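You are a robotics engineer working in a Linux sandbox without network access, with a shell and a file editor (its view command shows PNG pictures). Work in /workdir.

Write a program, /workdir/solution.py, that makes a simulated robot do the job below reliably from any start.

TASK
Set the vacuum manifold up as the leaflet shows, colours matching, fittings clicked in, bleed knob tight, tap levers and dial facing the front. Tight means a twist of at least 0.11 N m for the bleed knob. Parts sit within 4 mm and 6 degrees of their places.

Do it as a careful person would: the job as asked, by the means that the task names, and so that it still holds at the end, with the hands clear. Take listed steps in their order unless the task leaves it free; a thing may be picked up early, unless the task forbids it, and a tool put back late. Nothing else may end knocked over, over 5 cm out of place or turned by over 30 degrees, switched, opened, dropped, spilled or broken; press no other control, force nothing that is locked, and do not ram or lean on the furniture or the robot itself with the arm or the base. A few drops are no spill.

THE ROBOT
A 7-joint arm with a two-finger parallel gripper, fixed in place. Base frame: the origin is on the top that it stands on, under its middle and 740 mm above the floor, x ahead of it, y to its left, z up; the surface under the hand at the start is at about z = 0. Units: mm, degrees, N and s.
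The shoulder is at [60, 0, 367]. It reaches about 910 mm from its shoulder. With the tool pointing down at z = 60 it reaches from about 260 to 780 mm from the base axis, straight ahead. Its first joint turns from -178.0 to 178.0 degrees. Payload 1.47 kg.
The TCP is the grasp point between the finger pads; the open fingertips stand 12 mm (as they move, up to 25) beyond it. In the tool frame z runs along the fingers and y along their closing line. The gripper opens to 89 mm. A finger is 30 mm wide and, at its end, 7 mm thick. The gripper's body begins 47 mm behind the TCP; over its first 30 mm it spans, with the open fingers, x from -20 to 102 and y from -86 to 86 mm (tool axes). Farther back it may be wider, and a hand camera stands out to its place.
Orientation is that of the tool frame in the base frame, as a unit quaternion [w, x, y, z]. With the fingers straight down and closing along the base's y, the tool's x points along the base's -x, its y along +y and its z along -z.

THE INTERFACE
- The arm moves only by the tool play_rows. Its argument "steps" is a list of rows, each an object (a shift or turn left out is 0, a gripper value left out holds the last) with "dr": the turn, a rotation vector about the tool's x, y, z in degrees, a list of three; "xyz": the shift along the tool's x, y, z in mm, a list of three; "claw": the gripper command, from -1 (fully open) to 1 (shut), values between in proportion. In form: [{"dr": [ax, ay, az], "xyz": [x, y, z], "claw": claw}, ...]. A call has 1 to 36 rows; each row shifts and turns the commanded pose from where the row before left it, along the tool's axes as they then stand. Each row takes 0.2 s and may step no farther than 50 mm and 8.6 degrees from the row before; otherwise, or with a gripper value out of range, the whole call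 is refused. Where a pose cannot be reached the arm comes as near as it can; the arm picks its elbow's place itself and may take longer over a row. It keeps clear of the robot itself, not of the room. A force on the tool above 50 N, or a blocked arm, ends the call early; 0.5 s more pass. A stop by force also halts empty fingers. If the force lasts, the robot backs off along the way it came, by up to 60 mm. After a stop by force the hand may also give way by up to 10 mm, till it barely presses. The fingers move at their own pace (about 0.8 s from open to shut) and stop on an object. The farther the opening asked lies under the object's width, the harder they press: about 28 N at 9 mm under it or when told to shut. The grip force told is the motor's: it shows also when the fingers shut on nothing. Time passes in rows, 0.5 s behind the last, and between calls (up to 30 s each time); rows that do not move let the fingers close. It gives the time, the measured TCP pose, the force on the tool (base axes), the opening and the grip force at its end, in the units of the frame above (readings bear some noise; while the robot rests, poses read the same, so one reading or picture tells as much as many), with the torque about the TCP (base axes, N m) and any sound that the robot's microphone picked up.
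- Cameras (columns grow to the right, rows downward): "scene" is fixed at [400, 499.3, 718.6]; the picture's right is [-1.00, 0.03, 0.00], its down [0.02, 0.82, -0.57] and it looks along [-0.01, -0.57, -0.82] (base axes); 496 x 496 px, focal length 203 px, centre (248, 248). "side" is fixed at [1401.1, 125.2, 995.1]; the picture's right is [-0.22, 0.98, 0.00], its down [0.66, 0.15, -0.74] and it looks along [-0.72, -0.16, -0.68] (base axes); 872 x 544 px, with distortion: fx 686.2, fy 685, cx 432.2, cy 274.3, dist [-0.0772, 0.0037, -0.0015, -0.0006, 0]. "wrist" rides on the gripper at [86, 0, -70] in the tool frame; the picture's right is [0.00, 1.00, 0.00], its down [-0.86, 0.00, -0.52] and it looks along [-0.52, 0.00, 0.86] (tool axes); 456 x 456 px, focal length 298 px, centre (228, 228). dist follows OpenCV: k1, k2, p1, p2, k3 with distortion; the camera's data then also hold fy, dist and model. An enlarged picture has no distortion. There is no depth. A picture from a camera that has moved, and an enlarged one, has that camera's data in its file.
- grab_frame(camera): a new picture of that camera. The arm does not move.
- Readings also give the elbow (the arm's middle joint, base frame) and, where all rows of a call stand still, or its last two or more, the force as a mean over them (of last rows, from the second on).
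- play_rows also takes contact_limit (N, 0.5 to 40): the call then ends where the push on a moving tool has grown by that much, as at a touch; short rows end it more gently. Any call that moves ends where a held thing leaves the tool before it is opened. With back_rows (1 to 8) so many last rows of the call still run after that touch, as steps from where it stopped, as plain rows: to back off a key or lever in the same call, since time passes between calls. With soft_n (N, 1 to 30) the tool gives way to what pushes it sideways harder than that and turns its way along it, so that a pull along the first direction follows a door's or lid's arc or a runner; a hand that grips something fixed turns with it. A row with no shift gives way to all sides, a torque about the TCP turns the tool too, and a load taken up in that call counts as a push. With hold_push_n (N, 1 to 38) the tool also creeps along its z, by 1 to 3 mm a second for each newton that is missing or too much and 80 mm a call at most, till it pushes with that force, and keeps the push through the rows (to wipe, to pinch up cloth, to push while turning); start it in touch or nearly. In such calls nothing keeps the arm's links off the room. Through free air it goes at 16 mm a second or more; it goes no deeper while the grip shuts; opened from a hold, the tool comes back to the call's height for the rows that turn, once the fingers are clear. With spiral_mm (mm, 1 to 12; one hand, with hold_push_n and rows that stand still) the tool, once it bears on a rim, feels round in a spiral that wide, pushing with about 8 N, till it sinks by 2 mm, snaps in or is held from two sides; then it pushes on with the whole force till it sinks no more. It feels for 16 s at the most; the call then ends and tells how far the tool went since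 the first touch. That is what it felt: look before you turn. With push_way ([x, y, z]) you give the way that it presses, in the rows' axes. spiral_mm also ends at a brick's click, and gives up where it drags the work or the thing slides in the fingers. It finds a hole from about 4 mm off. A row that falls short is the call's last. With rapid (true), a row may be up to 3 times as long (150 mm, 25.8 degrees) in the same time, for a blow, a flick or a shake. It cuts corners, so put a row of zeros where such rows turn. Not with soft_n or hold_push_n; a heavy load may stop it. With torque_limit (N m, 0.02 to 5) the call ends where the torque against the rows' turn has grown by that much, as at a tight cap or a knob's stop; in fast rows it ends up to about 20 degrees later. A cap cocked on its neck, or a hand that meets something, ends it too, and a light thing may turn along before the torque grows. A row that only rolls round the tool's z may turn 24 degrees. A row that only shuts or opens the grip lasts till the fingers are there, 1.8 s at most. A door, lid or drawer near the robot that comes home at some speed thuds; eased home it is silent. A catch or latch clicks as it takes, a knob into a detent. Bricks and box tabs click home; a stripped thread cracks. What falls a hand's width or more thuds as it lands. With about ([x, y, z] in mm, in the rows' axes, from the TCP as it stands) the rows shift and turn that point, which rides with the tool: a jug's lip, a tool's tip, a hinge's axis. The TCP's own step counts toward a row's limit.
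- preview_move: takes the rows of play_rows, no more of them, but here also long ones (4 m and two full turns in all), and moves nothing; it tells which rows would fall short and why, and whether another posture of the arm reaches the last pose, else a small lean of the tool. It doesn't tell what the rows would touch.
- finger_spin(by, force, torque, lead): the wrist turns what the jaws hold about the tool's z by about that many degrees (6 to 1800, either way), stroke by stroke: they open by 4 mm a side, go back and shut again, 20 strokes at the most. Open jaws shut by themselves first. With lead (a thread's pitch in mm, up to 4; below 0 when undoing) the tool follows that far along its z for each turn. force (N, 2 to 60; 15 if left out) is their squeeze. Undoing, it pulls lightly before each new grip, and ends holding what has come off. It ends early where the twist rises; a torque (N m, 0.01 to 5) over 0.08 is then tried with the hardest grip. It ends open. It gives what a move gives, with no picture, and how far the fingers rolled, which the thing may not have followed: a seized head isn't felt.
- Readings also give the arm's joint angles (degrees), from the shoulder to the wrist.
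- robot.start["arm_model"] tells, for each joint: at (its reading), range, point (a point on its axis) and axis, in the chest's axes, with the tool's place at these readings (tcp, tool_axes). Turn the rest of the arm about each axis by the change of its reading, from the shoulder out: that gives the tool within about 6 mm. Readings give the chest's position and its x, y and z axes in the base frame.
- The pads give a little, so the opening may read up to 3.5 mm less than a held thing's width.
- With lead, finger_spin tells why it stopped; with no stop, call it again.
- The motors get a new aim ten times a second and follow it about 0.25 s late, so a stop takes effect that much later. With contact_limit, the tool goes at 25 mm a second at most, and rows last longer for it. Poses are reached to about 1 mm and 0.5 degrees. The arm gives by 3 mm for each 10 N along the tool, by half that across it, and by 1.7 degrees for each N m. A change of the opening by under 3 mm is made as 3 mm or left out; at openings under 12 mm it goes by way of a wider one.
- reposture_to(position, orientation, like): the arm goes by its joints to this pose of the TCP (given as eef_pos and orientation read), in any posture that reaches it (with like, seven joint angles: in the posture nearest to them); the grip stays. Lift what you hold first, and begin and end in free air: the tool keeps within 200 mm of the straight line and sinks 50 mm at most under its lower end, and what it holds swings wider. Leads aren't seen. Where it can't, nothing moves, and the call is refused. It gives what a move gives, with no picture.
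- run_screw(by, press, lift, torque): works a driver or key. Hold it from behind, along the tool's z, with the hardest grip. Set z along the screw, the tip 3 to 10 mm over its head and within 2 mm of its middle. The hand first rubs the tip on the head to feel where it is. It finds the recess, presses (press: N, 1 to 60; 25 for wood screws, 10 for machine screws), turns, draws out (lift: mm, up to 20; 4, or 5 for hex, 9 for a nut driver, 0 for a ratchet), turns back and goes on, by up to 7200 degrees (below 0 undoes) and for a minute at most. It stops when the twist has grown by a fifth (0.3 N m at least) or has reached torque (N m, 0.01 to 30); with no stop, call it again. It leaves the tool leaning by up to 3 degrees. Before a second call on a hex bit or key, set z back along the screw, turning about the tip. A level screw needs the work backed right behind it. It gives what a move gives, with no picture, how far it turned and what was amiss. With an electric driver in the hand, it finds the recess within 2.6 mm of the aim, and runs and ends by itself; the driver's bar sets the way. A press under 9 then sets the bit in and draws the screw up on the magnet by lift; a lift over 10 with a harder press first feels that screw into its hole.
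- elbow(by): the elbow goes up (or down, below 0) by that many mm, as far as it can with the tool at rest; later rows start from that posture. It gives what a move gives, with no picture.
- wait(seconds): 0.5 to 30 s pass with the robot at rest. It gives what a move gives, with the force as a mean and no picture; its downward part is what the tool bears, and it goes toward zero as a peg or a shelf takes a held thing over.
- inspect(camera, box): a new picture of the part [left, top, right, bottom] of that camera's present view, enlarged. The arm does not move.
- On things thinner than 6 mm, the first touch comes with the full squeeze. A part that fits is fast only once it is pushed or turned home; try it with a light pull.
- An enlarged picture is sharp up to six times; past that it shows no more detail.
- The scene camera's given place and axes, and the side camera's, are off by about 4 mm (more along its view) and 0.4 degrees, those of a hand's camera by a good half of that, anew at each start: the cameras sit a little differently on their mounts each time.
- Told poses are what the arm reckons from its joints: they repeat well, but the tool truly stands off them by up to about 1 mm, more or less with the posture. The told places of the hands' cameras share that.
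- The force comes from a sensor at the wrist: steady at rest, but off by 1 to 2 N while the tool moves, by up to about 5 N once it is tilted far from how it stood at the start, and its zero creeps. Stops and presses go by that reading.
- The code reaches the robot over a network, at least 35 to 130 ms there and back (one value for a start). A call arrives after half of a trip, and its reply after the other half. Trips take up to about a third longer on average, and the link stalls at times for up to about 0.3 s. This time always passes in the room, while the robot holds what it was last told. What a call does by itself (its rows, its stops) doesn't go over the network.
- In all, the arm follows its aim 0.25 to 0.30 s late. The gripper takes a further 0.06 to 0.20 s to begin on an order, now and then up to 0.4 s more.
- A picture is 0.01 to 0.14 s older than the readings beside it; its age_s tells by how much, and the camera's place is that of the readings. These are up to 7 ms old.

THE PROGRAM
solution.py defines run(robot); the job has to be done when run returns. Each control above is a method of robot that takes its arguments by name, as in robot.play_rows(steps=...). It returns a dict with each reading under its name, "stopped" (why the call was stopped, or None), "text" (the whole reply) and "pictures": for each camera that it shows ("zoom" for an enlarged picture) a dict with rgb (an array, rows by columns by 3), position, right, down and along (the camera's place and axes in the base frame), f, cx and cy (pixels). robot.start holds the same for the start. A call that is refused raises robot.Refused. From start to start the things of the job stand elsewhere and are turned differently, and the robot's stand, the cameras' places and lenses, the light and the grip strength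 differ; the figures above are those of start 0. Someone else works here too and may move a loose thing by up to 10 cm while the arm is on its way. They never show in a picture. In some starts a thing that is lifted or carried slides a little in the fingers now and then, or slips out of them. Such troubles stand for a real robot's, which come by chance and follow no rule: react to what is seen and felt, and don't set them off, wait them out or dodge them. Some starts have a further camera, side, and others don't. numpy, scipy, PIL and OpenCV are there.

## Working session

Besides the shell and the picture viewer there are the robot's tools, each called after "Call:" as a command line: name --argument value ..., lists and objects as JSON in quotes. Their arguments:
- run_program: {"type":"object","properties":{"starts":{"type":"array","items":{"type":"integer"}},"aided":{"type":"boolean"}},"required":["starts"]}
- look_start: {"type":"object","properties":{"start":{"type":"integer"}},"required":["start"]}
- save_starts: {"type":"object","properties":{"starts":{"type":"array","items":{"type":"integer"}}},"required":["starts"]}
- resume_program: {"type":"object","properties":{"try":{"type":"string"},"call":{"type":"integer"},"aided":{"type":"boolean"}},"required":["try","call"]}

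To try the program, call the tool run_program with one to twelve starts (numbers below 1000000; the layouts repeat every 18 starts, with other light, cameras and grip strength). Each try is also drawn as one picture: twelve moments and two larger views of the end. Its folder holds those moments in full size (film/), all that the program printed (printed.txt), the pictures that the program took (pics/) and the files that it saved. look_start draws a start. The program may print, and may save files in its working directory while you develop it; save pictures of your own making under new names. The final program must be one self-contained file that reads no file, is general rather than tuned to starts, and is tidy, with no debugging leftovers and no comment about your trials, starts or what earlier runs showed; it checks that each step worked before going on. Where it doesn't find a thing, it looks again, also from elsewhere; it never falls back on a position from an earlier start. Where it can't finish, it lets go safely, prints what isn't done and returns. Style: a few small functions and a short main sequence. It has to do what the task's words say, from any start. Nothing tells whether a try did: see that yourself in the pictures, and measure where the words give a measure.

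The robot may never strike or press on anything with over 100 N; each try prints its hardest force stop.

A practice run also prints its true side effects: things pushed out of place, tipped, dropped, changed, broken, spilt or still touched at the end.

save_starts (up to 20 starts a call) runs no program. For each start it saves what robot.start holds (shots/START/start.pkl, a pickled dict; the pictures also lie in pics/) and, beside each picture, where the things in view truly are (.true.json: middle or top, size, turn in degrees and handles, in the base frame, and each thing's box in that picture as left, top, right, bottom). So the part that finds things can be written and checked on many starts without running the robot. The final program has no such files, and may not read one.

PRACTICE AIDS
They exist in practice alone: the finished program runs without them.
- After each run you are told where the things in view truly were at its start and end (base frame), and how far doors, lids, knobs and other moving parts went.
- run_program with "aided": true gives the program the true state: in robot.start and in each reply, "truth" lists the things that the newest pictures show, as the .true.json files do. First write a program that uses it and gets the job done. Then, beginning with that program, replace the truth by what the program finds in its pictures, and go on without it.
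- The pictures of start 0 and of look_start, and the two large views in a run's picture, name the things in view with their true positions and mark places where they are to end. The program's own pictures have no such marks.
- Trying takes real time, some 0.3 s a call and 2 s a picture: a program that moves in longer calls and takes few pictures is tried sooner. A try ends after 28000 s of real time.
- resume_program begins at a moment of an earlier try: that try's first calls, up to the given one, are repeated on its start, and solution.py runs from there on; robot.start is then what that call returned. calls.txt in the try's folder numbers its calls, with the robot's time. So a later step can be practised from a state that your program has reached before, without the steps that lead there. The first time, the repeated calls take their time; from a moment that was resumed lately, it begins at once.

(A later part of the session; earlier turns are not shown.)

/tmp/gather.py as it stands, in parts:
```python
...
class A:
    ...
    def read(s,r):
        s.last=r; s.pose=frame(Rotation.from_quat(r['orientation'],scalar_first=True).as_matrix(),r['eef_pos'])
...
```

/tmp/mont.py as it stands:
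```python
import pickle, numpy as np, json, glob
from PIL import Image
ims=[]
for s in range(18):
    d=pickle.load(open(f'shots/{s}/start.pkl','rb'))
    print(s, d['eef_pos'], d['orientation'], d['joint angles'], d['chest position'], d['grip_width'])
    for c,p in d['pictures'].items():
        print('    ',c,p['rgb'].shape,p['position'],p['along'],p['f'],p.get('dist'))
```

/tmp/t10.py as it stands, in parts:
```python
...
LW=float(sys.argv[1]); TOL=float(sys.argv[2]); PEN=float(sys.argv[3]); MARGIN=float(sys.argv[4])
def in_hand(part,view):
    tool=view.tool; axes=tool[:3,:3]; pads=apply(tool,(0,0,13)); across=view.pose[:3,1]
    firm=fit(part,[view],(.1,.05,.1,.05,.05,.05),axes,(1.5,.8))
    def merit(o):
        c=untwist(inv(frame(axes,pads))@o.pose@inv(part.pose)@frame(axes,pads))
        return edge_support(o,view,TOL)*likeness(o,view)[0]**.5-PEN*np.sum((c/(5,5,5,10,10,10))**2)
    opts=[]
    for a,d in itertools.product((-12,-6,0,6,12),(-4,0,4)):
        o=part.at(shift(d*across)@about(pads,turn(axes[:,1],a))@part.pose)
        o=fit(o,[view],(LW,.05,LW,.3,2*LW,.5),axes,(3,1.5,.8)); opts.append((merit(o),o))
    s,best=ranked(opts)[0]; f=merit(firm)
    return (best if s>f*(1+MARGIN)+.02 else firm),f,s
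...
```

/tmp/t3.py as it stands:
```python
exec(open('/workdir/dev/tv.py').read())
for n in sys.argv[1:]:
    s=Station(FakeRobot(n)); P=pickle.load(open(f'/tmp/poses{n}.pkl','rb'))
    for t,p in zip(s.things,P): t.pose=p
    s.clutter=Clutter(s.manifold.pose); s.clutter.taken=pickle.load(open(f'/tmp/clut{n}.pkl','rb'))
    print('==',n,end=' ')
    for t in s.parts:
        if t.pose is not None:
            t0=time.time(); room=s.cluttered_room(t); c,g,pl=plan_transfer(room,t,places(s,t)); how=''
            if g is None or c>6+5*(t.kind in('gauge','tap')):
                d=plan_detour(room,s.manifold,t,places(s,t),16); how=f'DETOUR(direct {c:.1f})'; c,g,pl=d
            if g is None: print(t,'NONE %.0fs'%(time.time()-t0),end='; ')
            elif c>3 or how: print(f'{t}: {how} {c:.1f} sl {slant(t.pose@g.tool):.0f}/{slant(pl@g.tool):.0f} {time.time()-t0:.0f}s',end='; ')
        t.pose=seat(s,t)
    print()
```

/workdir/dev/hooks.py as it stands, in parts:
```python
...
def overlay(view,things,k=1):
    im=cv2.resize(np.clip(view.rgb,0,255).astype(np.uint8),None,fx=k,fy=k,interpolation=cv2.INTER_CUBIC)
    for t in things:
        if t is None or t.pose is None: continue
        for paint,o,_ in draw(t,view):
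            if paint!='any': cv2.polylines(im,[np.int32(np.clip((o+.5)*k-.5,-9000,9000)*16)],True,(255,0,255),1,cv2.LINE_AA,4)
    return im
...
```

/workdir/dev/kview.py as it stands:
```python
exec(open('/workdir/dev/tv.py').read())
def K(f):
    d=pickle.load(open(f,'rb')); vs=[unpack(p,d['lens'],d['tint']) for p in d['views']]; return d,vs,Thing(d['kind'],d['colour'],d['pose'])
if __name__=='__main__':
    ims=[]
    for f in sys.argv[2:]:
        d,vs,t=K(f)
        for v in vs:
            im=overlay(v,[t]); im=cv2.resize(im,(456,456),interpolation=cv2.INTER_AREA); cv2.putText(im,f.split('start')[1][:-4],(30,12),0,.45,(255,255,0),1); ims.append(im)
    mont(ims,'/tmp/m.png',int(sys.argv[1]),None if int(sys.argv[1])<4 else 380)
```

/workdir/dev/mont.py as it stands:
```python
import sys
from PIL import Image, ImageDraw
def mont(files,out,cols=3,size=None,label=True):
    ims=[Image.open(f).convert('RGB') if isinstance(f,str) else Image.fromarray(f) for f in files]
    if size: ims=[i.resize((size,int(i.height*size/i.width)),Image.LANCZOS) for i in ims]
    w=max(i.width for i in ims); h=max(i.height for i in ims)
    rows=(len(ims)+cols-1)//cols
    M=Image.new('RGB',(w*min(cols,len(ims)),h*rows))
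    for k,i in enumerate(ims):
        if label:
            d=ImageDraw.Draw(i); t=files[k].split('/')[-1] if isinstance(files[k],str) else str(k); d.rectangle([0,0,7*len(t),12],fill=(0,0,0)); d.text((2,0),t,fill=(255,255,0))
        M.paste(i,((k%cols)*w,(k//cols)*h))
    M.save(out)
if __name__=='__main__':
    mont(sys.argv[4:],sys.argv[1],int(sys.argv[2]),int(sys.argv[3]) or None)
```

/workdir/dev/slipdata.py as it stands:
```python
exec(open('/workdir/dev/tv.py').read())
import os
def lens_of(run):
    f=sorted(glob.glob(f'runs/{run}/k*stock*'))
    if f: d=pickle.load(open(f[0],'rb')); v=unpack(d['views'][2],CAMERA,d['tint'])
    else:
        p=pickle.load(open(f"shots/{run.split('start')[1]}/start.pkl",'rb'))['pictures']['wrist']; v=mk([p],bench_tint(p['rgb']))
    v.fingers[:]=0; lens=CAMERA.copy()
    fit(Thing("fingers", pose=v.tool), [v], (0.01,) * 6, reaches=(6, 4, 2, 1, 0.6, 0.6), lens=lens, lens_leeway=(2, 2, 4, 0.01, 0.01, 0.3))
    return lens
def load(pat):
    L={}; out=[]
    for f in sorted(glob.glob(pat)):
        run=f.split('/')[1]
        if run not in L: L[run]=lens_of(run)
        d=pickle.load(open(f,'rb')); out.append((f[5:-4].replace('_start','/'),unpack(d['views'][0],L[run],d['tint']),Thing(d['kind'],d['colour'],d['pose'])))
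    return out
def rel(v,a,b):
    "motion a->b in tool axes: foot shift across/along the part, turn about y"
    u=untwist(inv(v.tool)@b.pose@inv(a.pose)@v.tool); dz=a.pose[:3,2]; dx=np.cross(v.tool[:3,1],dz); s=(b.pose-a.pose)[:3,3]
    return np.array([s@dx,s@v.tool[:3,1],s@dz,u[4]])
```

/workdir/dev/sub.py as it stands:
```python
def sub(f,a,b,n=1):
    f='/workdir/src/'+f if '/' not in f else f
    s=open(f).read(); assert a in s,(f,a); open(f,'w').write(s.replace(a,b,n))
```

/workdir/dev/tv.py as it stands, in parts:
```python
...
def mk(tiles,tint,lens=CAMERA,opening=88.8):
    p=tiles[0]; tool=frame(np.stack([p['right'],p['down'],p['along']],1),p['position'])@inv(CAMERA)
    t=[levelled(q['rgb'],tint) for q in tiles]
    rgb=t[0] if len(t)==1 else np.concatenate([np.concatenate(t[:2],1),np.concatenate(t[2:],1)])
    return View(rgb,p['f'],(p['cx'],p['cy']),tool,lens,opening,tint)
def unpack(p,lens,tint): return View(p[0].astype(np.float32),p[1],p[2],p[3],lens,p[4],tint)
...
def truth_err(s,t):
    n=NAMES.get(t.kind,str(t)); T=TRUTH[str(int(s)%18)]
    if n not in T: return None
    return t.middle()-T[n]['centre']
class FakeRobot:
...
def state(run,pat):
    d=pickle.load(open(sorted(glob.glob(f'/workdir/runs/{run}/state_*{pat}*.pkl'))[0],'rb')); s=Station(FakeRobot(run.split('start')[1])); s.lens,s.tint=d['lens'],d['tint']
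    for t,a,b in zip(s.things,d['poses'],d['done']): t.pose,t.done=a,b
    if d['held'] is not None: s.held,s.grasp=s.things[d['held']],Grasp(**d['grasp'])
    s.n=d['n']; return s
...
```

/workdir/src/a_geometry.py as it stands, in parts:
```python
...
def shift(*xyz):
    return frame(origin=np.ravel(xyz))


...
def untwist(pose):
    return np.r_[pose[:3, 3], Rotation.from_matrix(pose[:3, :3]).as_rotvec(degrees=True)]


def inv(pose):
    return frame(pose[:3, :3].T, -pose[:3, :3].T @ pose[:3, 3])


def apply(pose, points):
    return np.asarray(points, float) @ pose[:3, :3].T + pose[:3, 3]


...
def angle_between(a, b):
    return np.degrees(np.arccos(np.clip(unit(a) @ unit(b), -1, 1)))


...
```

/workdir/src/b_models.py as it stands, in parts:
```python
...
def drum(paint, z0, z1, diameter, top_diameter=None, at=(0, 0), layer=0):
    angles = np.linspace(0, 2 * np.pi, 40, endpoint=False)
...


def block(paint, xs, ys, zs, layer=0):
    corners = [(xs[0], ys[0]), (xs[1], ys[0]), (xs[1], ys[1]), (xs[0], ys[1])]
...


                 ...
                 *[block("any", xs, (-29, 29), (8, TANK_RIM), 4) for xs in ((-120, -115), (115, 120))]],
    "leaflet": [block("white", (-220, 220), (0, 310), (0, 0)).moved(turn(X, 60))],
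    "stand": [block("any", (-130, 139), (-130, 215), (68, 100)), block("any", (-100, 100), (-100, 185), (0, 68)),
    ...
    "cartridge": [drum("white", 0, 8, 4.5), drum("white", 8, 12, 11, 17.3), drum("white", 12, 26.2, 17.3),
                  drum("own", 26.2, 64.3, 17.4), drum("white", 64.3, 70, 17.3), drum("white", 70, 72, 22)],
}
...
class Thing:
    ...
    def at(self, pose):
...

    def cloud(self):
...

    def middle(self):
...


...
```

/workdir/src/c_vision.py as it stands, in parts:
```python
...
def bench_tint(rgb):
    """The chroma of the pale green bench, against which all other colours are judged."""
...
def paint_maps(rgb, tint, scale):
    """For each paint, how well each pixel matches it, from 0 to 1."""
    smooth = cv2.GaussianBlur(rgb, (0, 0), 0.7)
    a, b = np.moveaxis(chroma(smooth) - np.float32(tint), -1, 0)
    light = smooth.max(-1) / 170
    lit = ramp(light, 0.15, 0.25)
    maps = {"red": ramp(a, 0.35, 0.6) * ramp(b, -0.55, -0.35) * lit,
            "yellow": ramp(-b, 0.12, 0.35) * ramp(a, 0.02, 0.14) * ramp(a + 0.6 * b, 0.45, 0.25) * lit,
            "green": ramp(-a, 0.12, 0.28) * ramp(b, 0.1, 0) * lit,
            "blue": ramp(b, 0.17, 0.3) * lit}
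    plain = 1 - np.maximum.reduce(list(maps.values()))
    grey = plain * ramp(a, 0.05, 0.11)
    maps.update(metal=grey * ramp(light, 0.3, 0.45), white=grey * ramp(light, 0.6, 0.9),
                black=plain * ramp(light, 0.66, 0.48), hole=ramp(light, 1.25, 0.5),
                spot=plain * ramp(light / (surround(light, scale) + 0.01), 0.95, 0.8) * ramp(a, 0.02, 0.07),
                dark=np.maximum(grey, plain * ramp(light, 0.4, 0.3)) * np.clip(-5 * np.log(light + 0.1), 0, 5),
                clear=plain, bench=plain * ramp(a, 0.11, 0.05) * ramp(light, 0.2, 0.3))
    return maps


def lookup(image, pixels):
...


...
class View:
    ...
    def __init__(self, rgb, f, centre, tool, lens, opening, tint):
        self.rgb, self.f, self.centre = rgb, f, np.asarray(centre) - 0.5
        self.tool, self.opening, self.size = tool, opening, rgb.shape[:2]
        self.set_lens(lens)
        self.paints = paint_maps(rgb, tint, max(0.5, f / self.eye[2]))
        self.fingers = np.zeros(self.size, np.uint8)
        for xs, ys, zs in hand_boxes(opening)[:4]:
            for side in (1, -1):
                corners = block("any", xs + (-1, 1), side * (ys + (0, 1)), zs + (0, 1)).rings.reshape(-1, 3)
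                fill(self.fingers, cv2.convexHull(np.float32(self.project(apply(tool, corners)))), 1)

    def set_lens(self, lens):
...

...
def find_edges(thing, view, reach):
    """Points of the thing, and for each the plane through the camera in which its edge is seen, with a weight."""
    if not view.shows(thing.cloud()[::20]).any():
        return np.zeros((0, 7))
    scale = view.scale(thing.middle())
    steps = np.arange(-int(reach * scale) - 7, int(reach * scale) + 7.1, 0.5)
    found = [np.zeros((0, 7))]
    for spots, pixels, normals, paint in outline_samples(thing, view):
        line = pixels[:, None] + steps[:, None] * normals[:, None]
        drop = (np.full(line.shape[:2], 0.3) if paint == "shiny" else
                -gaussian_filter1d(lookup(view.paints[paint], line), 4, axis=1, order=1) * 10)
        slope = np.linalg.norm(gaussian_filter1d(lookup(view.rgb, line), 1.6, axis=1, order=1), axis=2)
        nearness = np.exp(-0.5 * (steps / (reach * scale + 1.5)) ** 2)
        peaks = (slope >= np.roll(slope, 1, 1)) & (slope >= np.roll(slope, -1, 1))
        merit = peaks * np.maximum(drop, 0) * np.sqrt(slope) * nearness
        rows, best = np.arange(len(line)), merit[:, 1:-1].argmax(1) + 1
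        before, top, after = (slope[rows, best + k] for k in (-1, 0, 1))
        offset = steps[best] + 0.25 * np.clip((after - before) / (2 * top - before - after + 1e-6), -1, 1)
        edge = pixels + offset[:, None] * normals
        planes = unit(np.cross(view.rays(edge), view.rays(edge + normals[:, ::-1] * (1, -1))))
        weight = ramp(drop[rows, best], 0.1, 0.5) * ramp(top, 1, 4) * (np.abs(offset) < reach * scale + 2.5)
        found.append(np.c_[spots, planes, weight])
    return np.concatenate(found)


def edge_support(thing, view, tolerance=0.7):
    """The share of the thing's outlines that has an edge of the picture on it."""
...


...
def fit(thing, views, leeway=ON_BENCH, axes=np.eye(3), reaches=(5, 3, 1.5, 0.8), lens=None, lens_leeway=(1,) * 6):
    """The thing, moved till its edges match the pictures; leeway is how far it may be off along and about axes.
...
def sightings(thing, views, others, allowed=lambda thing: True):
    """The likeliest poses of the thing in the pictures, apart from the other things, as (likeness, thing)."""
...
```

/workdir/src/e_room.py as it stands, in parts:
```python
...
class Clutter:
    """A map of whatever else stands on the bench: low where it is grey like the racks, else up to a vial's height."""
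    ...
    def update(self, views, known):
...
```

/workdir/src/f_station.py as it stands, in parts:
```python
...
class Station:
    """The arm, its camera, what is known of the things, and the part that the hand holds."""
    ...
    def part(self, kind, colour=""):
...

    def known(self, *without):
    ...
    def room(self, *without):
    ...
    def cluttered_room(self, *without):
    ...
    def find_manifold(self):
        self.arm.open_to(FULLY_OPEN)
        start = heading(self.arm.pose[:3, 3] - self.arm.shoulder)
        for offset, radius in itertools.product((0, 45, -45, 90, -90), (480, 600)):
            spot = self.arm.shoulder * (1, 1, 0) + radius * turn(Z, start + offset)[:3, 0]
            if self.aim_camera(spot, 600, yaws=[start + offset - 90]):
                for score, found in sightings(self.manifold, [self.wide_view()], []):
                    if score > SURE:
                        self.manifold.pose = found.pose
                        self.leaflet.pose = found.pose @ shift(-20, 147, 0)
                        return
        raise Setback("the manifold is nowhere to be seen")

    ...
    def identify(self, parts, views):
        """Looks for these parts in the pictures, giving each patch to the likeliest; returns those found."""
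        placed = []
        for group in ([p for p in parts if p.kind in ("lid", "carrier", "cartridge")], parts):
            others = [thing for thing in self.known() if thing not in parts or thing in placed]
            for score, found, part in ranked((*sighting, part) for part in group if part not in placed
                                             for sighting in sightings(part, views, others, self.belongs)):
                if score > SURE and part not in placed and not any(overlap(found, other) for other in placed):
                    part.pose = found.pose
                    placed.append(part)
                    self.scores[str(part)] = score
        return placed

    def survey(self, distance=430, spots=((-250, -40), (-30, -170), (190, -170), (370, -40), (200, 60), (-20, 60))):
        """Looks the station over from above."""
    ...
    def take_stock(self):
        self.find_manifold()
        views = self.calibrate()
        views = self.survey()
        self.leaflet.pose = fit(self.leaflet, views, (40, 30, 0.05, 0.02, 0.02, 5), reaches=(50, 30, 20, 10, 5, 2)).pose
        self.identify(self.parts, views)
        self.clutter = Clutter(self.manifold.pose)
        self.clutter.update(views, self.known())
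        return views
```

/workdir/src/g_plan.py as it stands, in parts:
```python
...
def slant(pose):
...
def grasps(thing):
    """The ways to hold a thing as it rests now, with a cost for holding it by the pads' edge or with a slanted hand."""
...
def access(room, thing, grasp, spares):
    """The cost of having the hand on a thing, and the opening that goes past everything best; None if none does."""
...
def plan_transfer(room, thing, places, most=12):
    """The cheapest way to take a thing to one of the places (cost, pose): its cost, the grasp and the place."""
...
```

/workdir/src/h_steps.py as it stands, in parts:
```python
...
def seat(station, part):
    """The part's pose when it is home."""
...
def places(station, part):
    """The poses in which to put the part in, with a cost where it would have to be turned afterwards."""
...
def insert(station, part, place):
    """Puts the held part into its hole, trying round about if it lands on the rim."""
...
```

View /tmp/m.png

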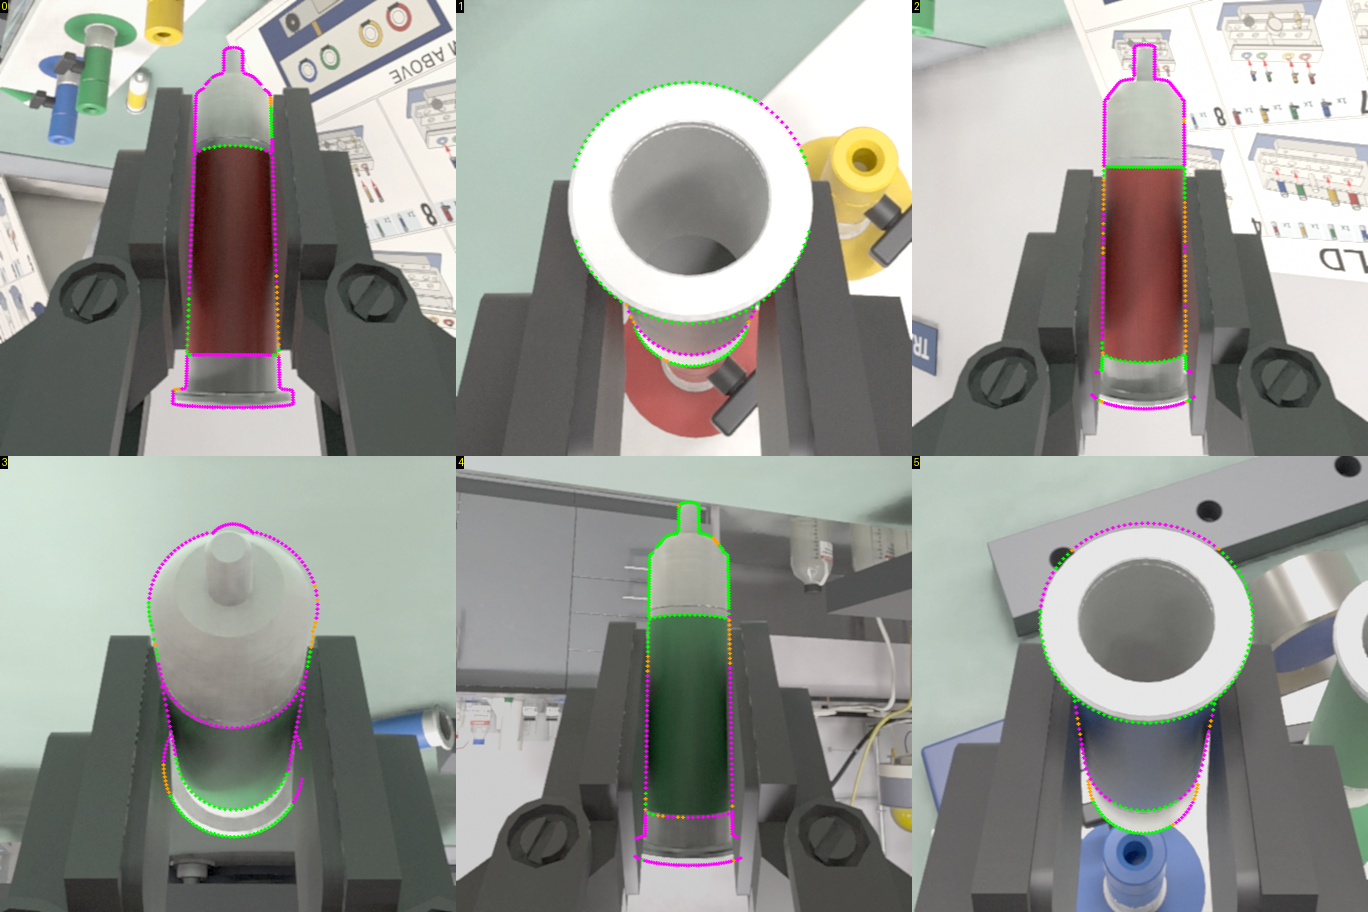

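```bash
cd /workdir; cat > /tmp/e.py <<'E'
import sys; sys.path.insert(0,'dev')
from sub import sub
sub('b_models.py','''drum("white", 70, 72, 22)],''','''drum("white", 70, 72, 22),
                  drum("shiny", 72, 72, 14.2)],''')
sub('c_vision.py','''        self.set_lens(lens)
        self.paints''','''        self.set_lens(lens)
        self.colour_blind = False
        self.paints''')
sub('c_vision.py','''        slope = np.linalg.norm(gaussian_filter1d(lookup(view.rgb, line), 1.6, axis=1, order=1), axis=2)
''','''        colours = lookup(view.rgb, line)
        if view.colour_blind:
            drop, colours = np.maximum(drop, 0.35), 26 * np.sqrt(colours)
        slope = np.linalg.norm(gaussian_filter1d(colours, 1.6, axis=1, order=1), axis=2)
''')
E
python3 /tmp/e.py
sed -i 's/^def in_hand(part,view):/def in_hand(part,view):\n    view.colour_blind=True/; s/likeness(o,view)\[0\]\*\*.5/likeness(o,view)[0]**EX/; s/^LW=/EX=float(__import__("os").environ.get("EX",0)); LW=/' /tmp/t10.py
sed -i "s#^data=.*#data=load('runs/029*/k*_held_*')+load('runs/027*/k*_held_*')+load('runs/025*/k*_held_*')#; s/^    u=inv.*/    v.colour_blind=True/" /tmp/t10.py
EX=0.25 python3 /tmp/t10.py 1 .25 .02 .1 > /tmp/a.txt & python3 /tmp/t10.py 1 .25 .02 .1; wait; cat /tmp/a.txt
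```

```text
17/k0074_held_carrier          0.19 0.59 [-1.  -3.7 -1.8] | [ 0.7 -5.  -3.3] | [ 0.1 -4.7 -2.6] 0.5s
17/k0701_held_lid              0.41 0.78 [-8.2 -1.8 11.7] | [-8.2 -1.7 11.8] | [-8.  -2.  11.6] 0.5s
9/k0079_held_carrier           0.25 0.81 [-13.   -1.5   9.6] | [-13.   -1.4   9.6] | [-12.9  -1.5   9.4] 0.4s
0/k0631_held_red_tap           0.54 0.68 [ 2.1  0.5 -5.1] | [ 2.7  1.  -7. ] | [ 3.   0.1 -6. ] 0.4s
0/k0726_held_green_tap         0.63 0.72 [ 0.2 -1.   3.4] | [ 0.5 -1.3  3.9] | [ 3.5 -4.3  2.5] 0.4s
0/k1053_held_green_cartridge   0.63 0.75 [ 0.9 -0.5  2.1] | [ 0.6 -0.5  2.8] | [ 0.9 -0.5  2.1] 0.6s
carrier 8 median [0.32 0.1  0.61] 80% [0.44 0.14 0.84] max [0.69 0.15 1.28]
vial 30 median [0.45 1.06 0.56] 80% [0.75 1.69 1.02] max [1.28 2.89 1.83]
lid 10 median [0.15 0.13 0.13] 80% [0.35 0.34 0.31] max [1.99 3.97 2.17]
knob 8 median [0.97 0.53 0.86] 80% [1.12 0.72 1.09] max [1.22 0.77 1.27]
tap 12 median [0.81 1.04 1.75] 80% [1.1  1.35 3.62] max [2.97 3.68 4.67]
cartridge 36 median [0.36 0.26 0.21] 80% [0.92 0.47 0.5 ] max [7.36 1.03 5.67]
17/k0074_held_carrier          0.16 0.52 [-1.  -3.7 -1.8] | [-0.7 -4.4 -1.3] | [ 0.1 -4.7 -2.6] 0.5s
17/k0701_held_lid              0.35 0.77 [-8.2 -1.8 11.7] | [-8.2 -1.7 11.8] | [-8.  -2.  11.6] 0.5s
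9/k0079_held_carrier           0.19 0.67 [-13.   -1.5   9.6] | [-13.   -1.4   9.6] | [-12.9  -1.5   9.4] 0.6s
0/k1009_held_red_cartridge     0.69 0.82 [-11.5  -0.2   9.2] | [-7.5 -0.9  5.8] | [-7.3 -0.2  5.9] 0.5s
0/k1498_held_red_cartridge     0.70 0.84 [-11.7   0.    9.4] | [-0.1 -0.6 -0.1] | [-2.  -0.4  1.5] 0.5s
0/k1956_held_red_cartridge     0.74 0.90 [-6.1 -0.6  4.7] | [-0.  -0.1 -0. ] | [-5.6 -0.4  4.5] 0.5s
0/k0631_held_red_tap           0.51 0.65 [ 2.1  0.5 -5.1] | [ 2.7  1.  -7. ] | [ 3.   0.1 -6. ] 0.4s
0/k0726_held_green_tap         0.54 0.63 [ 0.2 -1.   3.4] | [ 0.5 -1.3  3.9] | [ 3.5 -4.3  2.5] 0.4s
0/k0970_held_yellow_cartridge  0.72 0.92 [-6.6 -0.3  5.3] | [-6.1 -0.3  4.8] | [-5.8 -0.3  4.6] 0.6s
0/k1053_held_green_cartridge   0.49 0.58 [ 0.9 -0.5  2.1] | [ 0.6 -0.5  2.8] | [ 0.9 -0.5  2.1] 0.6s
carrier 8 median [0.33 0.07 0.68] 80% [0.44 0.14 0.86] max [0.5  0.15 1.  ]
vial 30 median [0.45 1.06 0.56] 80% [0.75 1.69 1.02] max [1.28 2.89 1.83]
lid 10 median [0.15 0.13 0.11] 80% [0.35 0.34 0.31] max [1.99 3.97 2.17]
knob 8 median [0.97 0.53 0.84] 80% [1.12 0.72 1.09] max [1.28 0.82 1.27]
tap 12 median [0.81 1.12 1.75] 80% [1.1  1.35 3.62] max [2.97 3.68 4.67]
cartridge 28 median [0.6  0.26 0.26] 80% [1.03 0.46 0.73] max [7.36 1.22 5.67]
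```

```bash
cd /workdir
cat >> dev/tv.py <<'E'
def fullstate(run,pat,k=0):
    f=sorted(glob.glob(f'/workdir/runs/{run}/state_*{pat}*.pkl'))[k]; d=pickle.load(open(f,'rb')); s=state(run,f.split('state_')[1][:-4]); s.clutter=Clutter(s.manifold.pose)
    for k,v in (d.get('clutter') or {}).items(): t=s.clutter.taken[k]; t[:]=np.unpackbits(v)[:t.size].reshape(t.shape)
    return s
def clutmap(s,k=1):
    im=np.zeros((330,500,3),np.uint8)
    for i,l in enumerate(s.clutter.taken): im[...,i]=255*s.clutter.taken[l]
    for t in s.known():
        q=np.round((apply(inv(s.manifold.pose),t.cloud())[:,:2]+(440,380))/2).astype(int); q=q[(q>=0).all(1)&(q<(500,330)).all(1)]; im[q[:,1],q[:,0]]=np.maximum(im[q[:,1],q[:,0]],70)
    return cv2.resize(im[::-1],None,fx=k,fy=k,interpolation=cv2.INTER_NEAREST)
E
cat > /tmp/t7.py <<'E'
exec(open('/workdir/dev/kview.py').read().split('if __name__')[0])
s=fullstate('029_start9','0532'); t=s.part('vial','red'); print(apply(inv(s.manifold.pose),t.middle()),t.pose[2])
print(plan_transfer(s.room(t),t,places(s,t))[0],plan_transfer(s.cluttered_room(t),t,places(s,t))[0])
d,vs,_=K('runs/029_start9/k0053_stock_manifold.pkl'); print(len(vs),[apply(inv(s.manifold.pose),v.eye).round() for v in vs])
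s0=state('029_start9','0053')
ims=[cv2.resize(overlay(v,s0.things),(660,660),interpolation=cv2.INTER_AREA) for v in vs[-2:]]+[clutmap(s,1.32)]
from PIL import Image
ims.append(np.array(Image.open('runs/029_start9/film.png').convert('RGB').resize((660,660))))
mont(ims[:3],'/tmp/m.png',2)
E
rm -f /tmp/m.png; python3 /tmp/t7.py; ls runs/029_start10/film
```

```text
[358.01 -85.94  11.68] [ 0.99 -0.   -0.11 14.86]
12 12
6 [array([-250.,  -39.,  430.]), array([ -30., -170.,  430.]), array([ 191., -168.,  430.]), array([371., -38., 429.]), array([200.,  62., 429.]), array([-20.,  62., 430.])]
00_0s.png
01_25s.png
02_78s.png
03_101s.png
04_127s.png
05_159s.png
06_202s.png
07_249s.png
08_312s.png
09_385s.png
10_488s.png
11_573s.png
```

View /tmp/m.png

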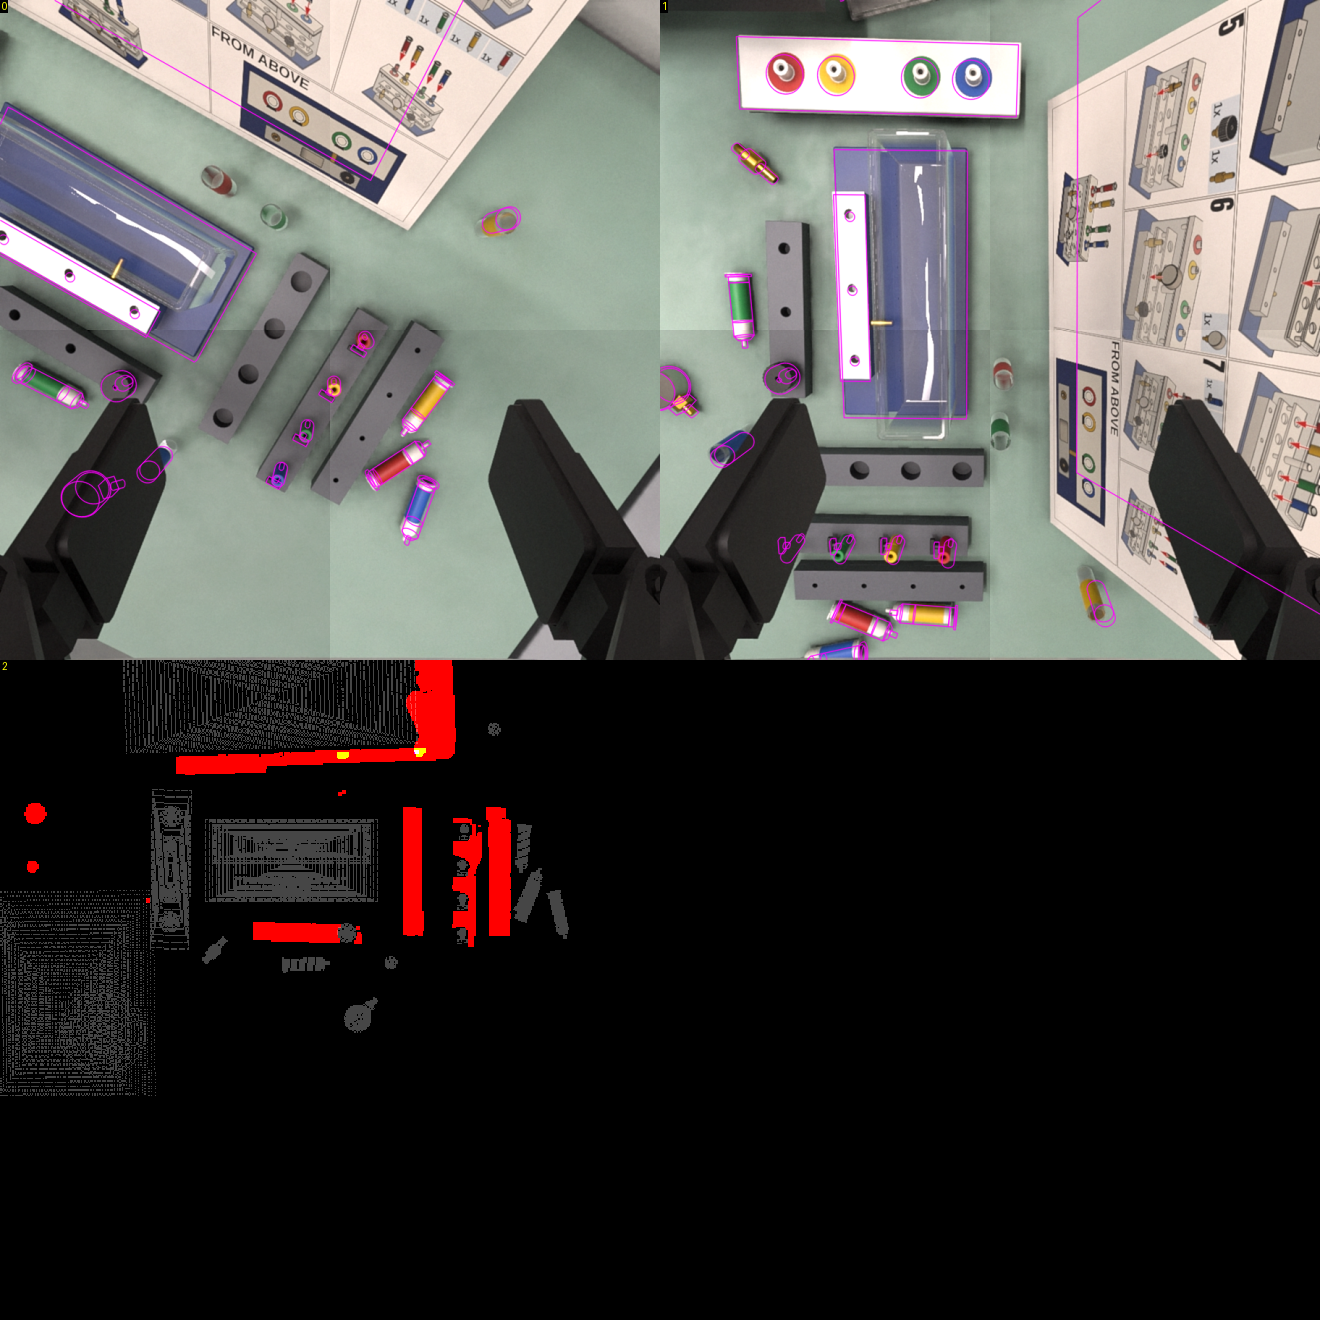

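```bash
cd /workdir; cat > /tmp/e.py <<'E'
import sys; sys.path.insert(0,'dev')
from sub import sub
sub('b_models.py','''"leaflet": [block("white",''','''"leaflet": [block("sheet",''')
sub('c_vision.py','''    return maps
''','''    return dict(maps, sheet=1 - maps["bench"])
''')
sub('f_station.py','''            others = [thing for thing in self.known() if thing not in parts or thing in placed]
''','''            others = [thing for thing in self.known() if thing not in parts or thing in placed]
            rivals = [thing for thing in others if thing in self.parts and thing.kind not in ("lid", "carrier")]
''')
sub('f_station.py','''for other in placed):''','''for other in placed + rivals):''')
E
python3 /tmp/e.py
cat > dev/survey.py <<'E'
exec(open('/workdir/dev/slipdata.py').read())
def surveys(sel):
    for f in sorted(glob.glob('runs/00[89]_start*/survey.pkl')+glob.glob('runs/0[2-9]*/k*stock*')):
        n=f.split('start')[1].split('/')[0]
        if sel and n not in sel: continue
        d=pickle.load(open(f,'rb')); s=Station(FakeRobot(n))
        if 'first' in d:
            tint=bench_tint(d['first']['rgb']); s.lens=lens_of(f.split('/')[1]); views=[mk(d[u],tint,s.lens) for u in(-230,50,330)]
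            s.manifold.pose=sightings(s.manifold,views,[])[0][1].pose
        else:
            s.lens=lens_of(f.split('/')[1]) if int(f[5:8])<30 else d['lens']; views=[unpack(p,s.lens,d['tint']) for p in d['views']]; s.manifold.pose=d['M'] if 'M' in d else d['pose']; tint=d['tint']
        s.tint=tint; yield n,s,views
if __name__=='__main__':
  for n,s,views in surveys(sys.argv[1:]):
    t0=time.time(); s.leaflet.pose=s.manifold.pose@shift(0,135,0)
    s.leaflet.pose=fit(s.leaflet,views,(40,30,.05,.02,.02,5),reaches=(70,50,30,20,10,5,2)).pose
    print('==',n,'leaflet',untwist(inv(s.manifold.pose)@s.leaflet.pose)[[0,1,5]].round(),'%.2f'%np.mean([edge_support(s.leaflet,v,2) for v in views])); s.identify(s.parts,views); out=[]
    for t in s.parts:
        if t.pose is None: out.append(f'{t} NONE'); continue
        e=truth_err(n,t)
        if e is None or s.scores[str(t)]<.62 or np.linalg.norm(e[:2])>7: out.append(f'{t.colour[:1]}{t.kind[:4]} {s.scores[str(t)]:.2f}'+(f' !!{np.linalg.norm(e[:2]):.0f}' if e is not None and np.linalg.norm(e[:2])>7 else '')+(f' {apply(inv(s.manifold.pose),t.middle()).round()} lean {angle_between(t.pose[:3,2],Z):.0f}' if e is None else ''))
    print('  ','; '.join(out),'t',round(time.time()-t0))
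    mont([overlay(v,s.things) for v in views],f'/tmp/o{n}.png',3,640)
    pickle.dump([t.pose for t in s.things],open(f'/tmp/poses{n}.pkl','wb'))
    s.clutter=Clutter(s.manifold.pose); s.clutter.update(views,s.known()); pickle.dump(s.clutter.taken,open(f'/tmp/clut{n}.pkl','wb'))
    cv2.imwrite(f'/tmp/c{n}.png',clutmap(s)[...,::-1])
E
python3 dev/survey.py 0 1 2 3 5 8 > /tmp/a.txt & python3 dev/survey.py 9 10 11 13 14 15 17; wait; cat /tmp/a.txt
```

```text
== 11 leaflet [ 10. 148.  -2.] 0.55
   knob 0.67 [  98. -124.   11.] lean 54 t 18
== 13 leaflet [-31. 151.  -2.] 0.54
   knob 0.89 [  -3. -159.   25.] lean 0 t 17
== 14 leaflet [-45. 133.  -1.] 0.64
   rvial 0.66 !!21; knob 0.84 [ 119. -128.   14.] lean 0 t 19
== 10 leaflet [-10. 140.  -0.] 0.41
   knob 0.82 [ 112. -150.   14.] lean 0 t 46
== 15 leaflet [  3. 128.  -2.] 0.33
   knob 0.81 [ 116. -127.   14.] lean 0 t 38
== 17 leaflet [ -5. 130.  -1.] 0.57
   knob 0.80 [   7. -123.   25.] lean 0 t 52
== 9 leaflet [ 28. 121.   2.] 0.37
   rvial 0.53; gvial 0.52; knob 0.65 [  84. -135.   25.] lean 0; rtap 0.56; ytap 0.60; gtap 0.59 t 49
== 1 leaflet [-22. 143.  -1.] 0.51
   knob 0.81 [  60. -134.   25.] lean 0 t 18
== 2 leaflet [ -9. 146.   1.] 0.60
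   knob 0.86 [ 121. -149.   14.] lean 0 t 20
== 3 leaflet [-54. 144.  -0.] 0.53
   carrier NONE; knob 0.61 [  44. -155.   11.] lean 59 t 17
== 5 leaflet [-13. 143.  -3.] 0.42
   knob 0.76 [  53. -119.   11.] lean 54 t 17
== 8 leaflet [ 49. 147.  -0.] 0.53
   green vial NONE; knob 0.74 [  87. -132.   14.] lean 0; gtap 0.57 t 17
== 0 leaflet [-36. 153.  -2.] 0.50
   knob 0.75 [ 131. -133.   14.] lean 0 t 37
```

```bash
cd /workdir; cat > /tmp/e.py <<'E'
import sys; sys.path.insert(0,'dev')
from sub import sub
sub('f_station.py','''shift(-20, 147, 0)''','''shift(0, 135, 0)''')
sub('f_station.py','''reaches=(50, 30, 20, 10, 5, 2)).pose''','''
                                reaches=(70, 50, 30, 20, 10, 5, 2)).pose''')
E
python3 /tmp/e.py; sed -i 's/(40, 30, 0.05, 0.02, 0.02, 5), $/(40, 30, 0.05, 0.02, 0.02, 5),/' src/f_station.py; cp /tmp/t3.py dev/planall.py; timeout 560 python3 dev/planall.py 0 1 2 3 5 8 > /tmp/a.txt & timeout 560 python3 dev/planall.py 9 10 11 13 14 15 17; wait; cat /tmp/a.txt
```

```text
(no output)
```

```bash
cd /workdir; (OMP_NUM_THREADS=1 OPENBLAS_NUM_THREADS=1 timeout 500 python3 -u dev/planall.py 0 1 2 3 5 8 > /tmp/a.txt 2>&1 &  OMP_NUM_THREADS=1 OPENBLAS_NUM_THREADS=1 timeout 500 python3 -u dev/planall.py 9 10 11 13 14 15 17 > /tmp/b.txt 2>&1 ; wait); cat /tmp/a.txt /tmp/b.txt
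```

```text
== 0 green vial: DETOUR(direct 12.0) 7.5 sl 52/52 48s; lid:  3.6 sl 0/0 1s; nipple NONE 28s; gauge:  8.4 sl 38/52 1s; red cartridge: DETOUR(direct 12.0) 4.5 sl 0/2 32s; yellow cartridge:  3.8 sl 38/52 2s; green cartridge: DETOUR(direct 12.0) 4.7 sl 8/8 19s; blue cartridge:  4.2 sl 30/60 3s; 
== 1 lid: DETOUR(direct 6.5) 3.1 sl 8/8 5s; nipple NONE 27s; gauge: DETOUR(direct 12.0) 10.1 sl 15/15 23s; blue tap NONE 4s; red cartridge:  6.0 sl 30/60 4s; yellow cartridge:  4.2 sl 30/60 4s; green cartridge:  4.0 sl 30/60 3s; blue cartridge:  3.5 sl 60/30 0s; 
== 2 red vial: DETOUR(direct 7.2) 1.4 sl 30/30 14s; nipple NONE 29s; gauge: DETOUR(direct 12.0) 13.3 sl 38/38 27s; blue tap NONE 4s; red cartridge:  4.1 sl 45/45 6s; yellow cartridge:  3.7 sl 38/52 2s; green cartridge: DETOUR(direct 12.0) 4.7 sl 0/0 22s; blue cartridge: DETOUR(direct 12.0) 4.7 sl 8/2 24s; 
== 3 yellow vial: DETOUR(direct 7.5) 2.9 sl 30/30 12s; nipple NONE 26s; gauge:  8.5 sl 38/52 1s; red cartridge:  3.4 sl 60/28 1s; yellow cartridge: DETOUR(direct 12.0) 6.8 sl 30/42 21s; green cartridge: DETOUR(direct 12.0) 6.8 sl 30/41 26s; blue cartridge: DETOUR(direct 12.0) 5.0 sl 8/8 23s; 
== 5 red vial: DETOUR(direct 7.2) 1.8 sl 30/30 14s; == 9 lid NONE 118s; nipple NONE 24s; gauge:  9.4 sl 38/52 3s; red cartridge:  4.8 sl 30/60 5s; yellow cartridge NONE 103s; green cartridge:  5.3 sl 30/61 7s; blue cartridge NONE 120s; 
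== 10 lid: DETOUR(direct 7.7) 5.9 sl 30/30 19s; nipple NONE 25s; gauge: DETOUR(direct 12.0) 9.6 sl 0/0 13s; red cartridge:  3.5 sl 60/30 1s; yellow cartridge: DETOUR(direct 12.0) 4.6 sl 8/8 20s; 
```

```bash
cd /workdir; cat > /tmp/t11.py <<'E'
exec(open('/workdir/dev/tv.py').read())
def scene(n,upto):
    s=Station(FakeRobot(n)); P=pickle.load(open(f'/tmp/poses{n}.pkl','rb'))
    for t,p in zip(s.things,P): t.pose=p
    s.clutter=Clutter(s.manifold.pose); s.clutter.taken=pickle.load(open(f'/tmp/clut{n}.pkl','rb'))
    for t in s.parts:
        if str(t)==upto: return s,t
        t.pose=seat(s,t)
if __name__=='__main__':
    s,t=scene(sys.argv[1],sys.argv[2]); room=s.cluttered_room(t); print(apply(inv(s.manifold.pose),t.middle()),t.pose[2])
    G=list(grasps(t)); print(len(G))
    from collections import Counter
    C=Counter()
    for c,g in G:
        a=access(room,t,g,((0,7),(0.5,4),(1.5,2.5))); sl=round(slant(t.pose@g.tool))
        if sl<30: continue
        ok=[access(room,t.at(p),g,((0,5),(.3,3))) for _,p in places(s,t)[::2] if slant(p@g.tool)<62]
        C[sl,'pick',a is not None,'place',any(ok)]+=1
    for k in sorted(C): print(k,C[k])
E
cp /tmp/t11.py dev/scene.py; time python3 dev/scene.py 10 nipple; git -C /workdir log --oneline 2>/dev/null | head -3
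```

```text
[117.81  63.49   8.  ] [1. 0. 0. 8.]
32
(30, 'pick', False, 'place', False) 8
(38, 'pick', False, 'place', False) 8
(45, 'pick', False, 'place', False) 4
(52, 'pick', False, 'place', False) 4
(60, 'pick', False, 'place', False) 4
real	0m2.262s
user	0m1.708s
sys	0m0.193s
```

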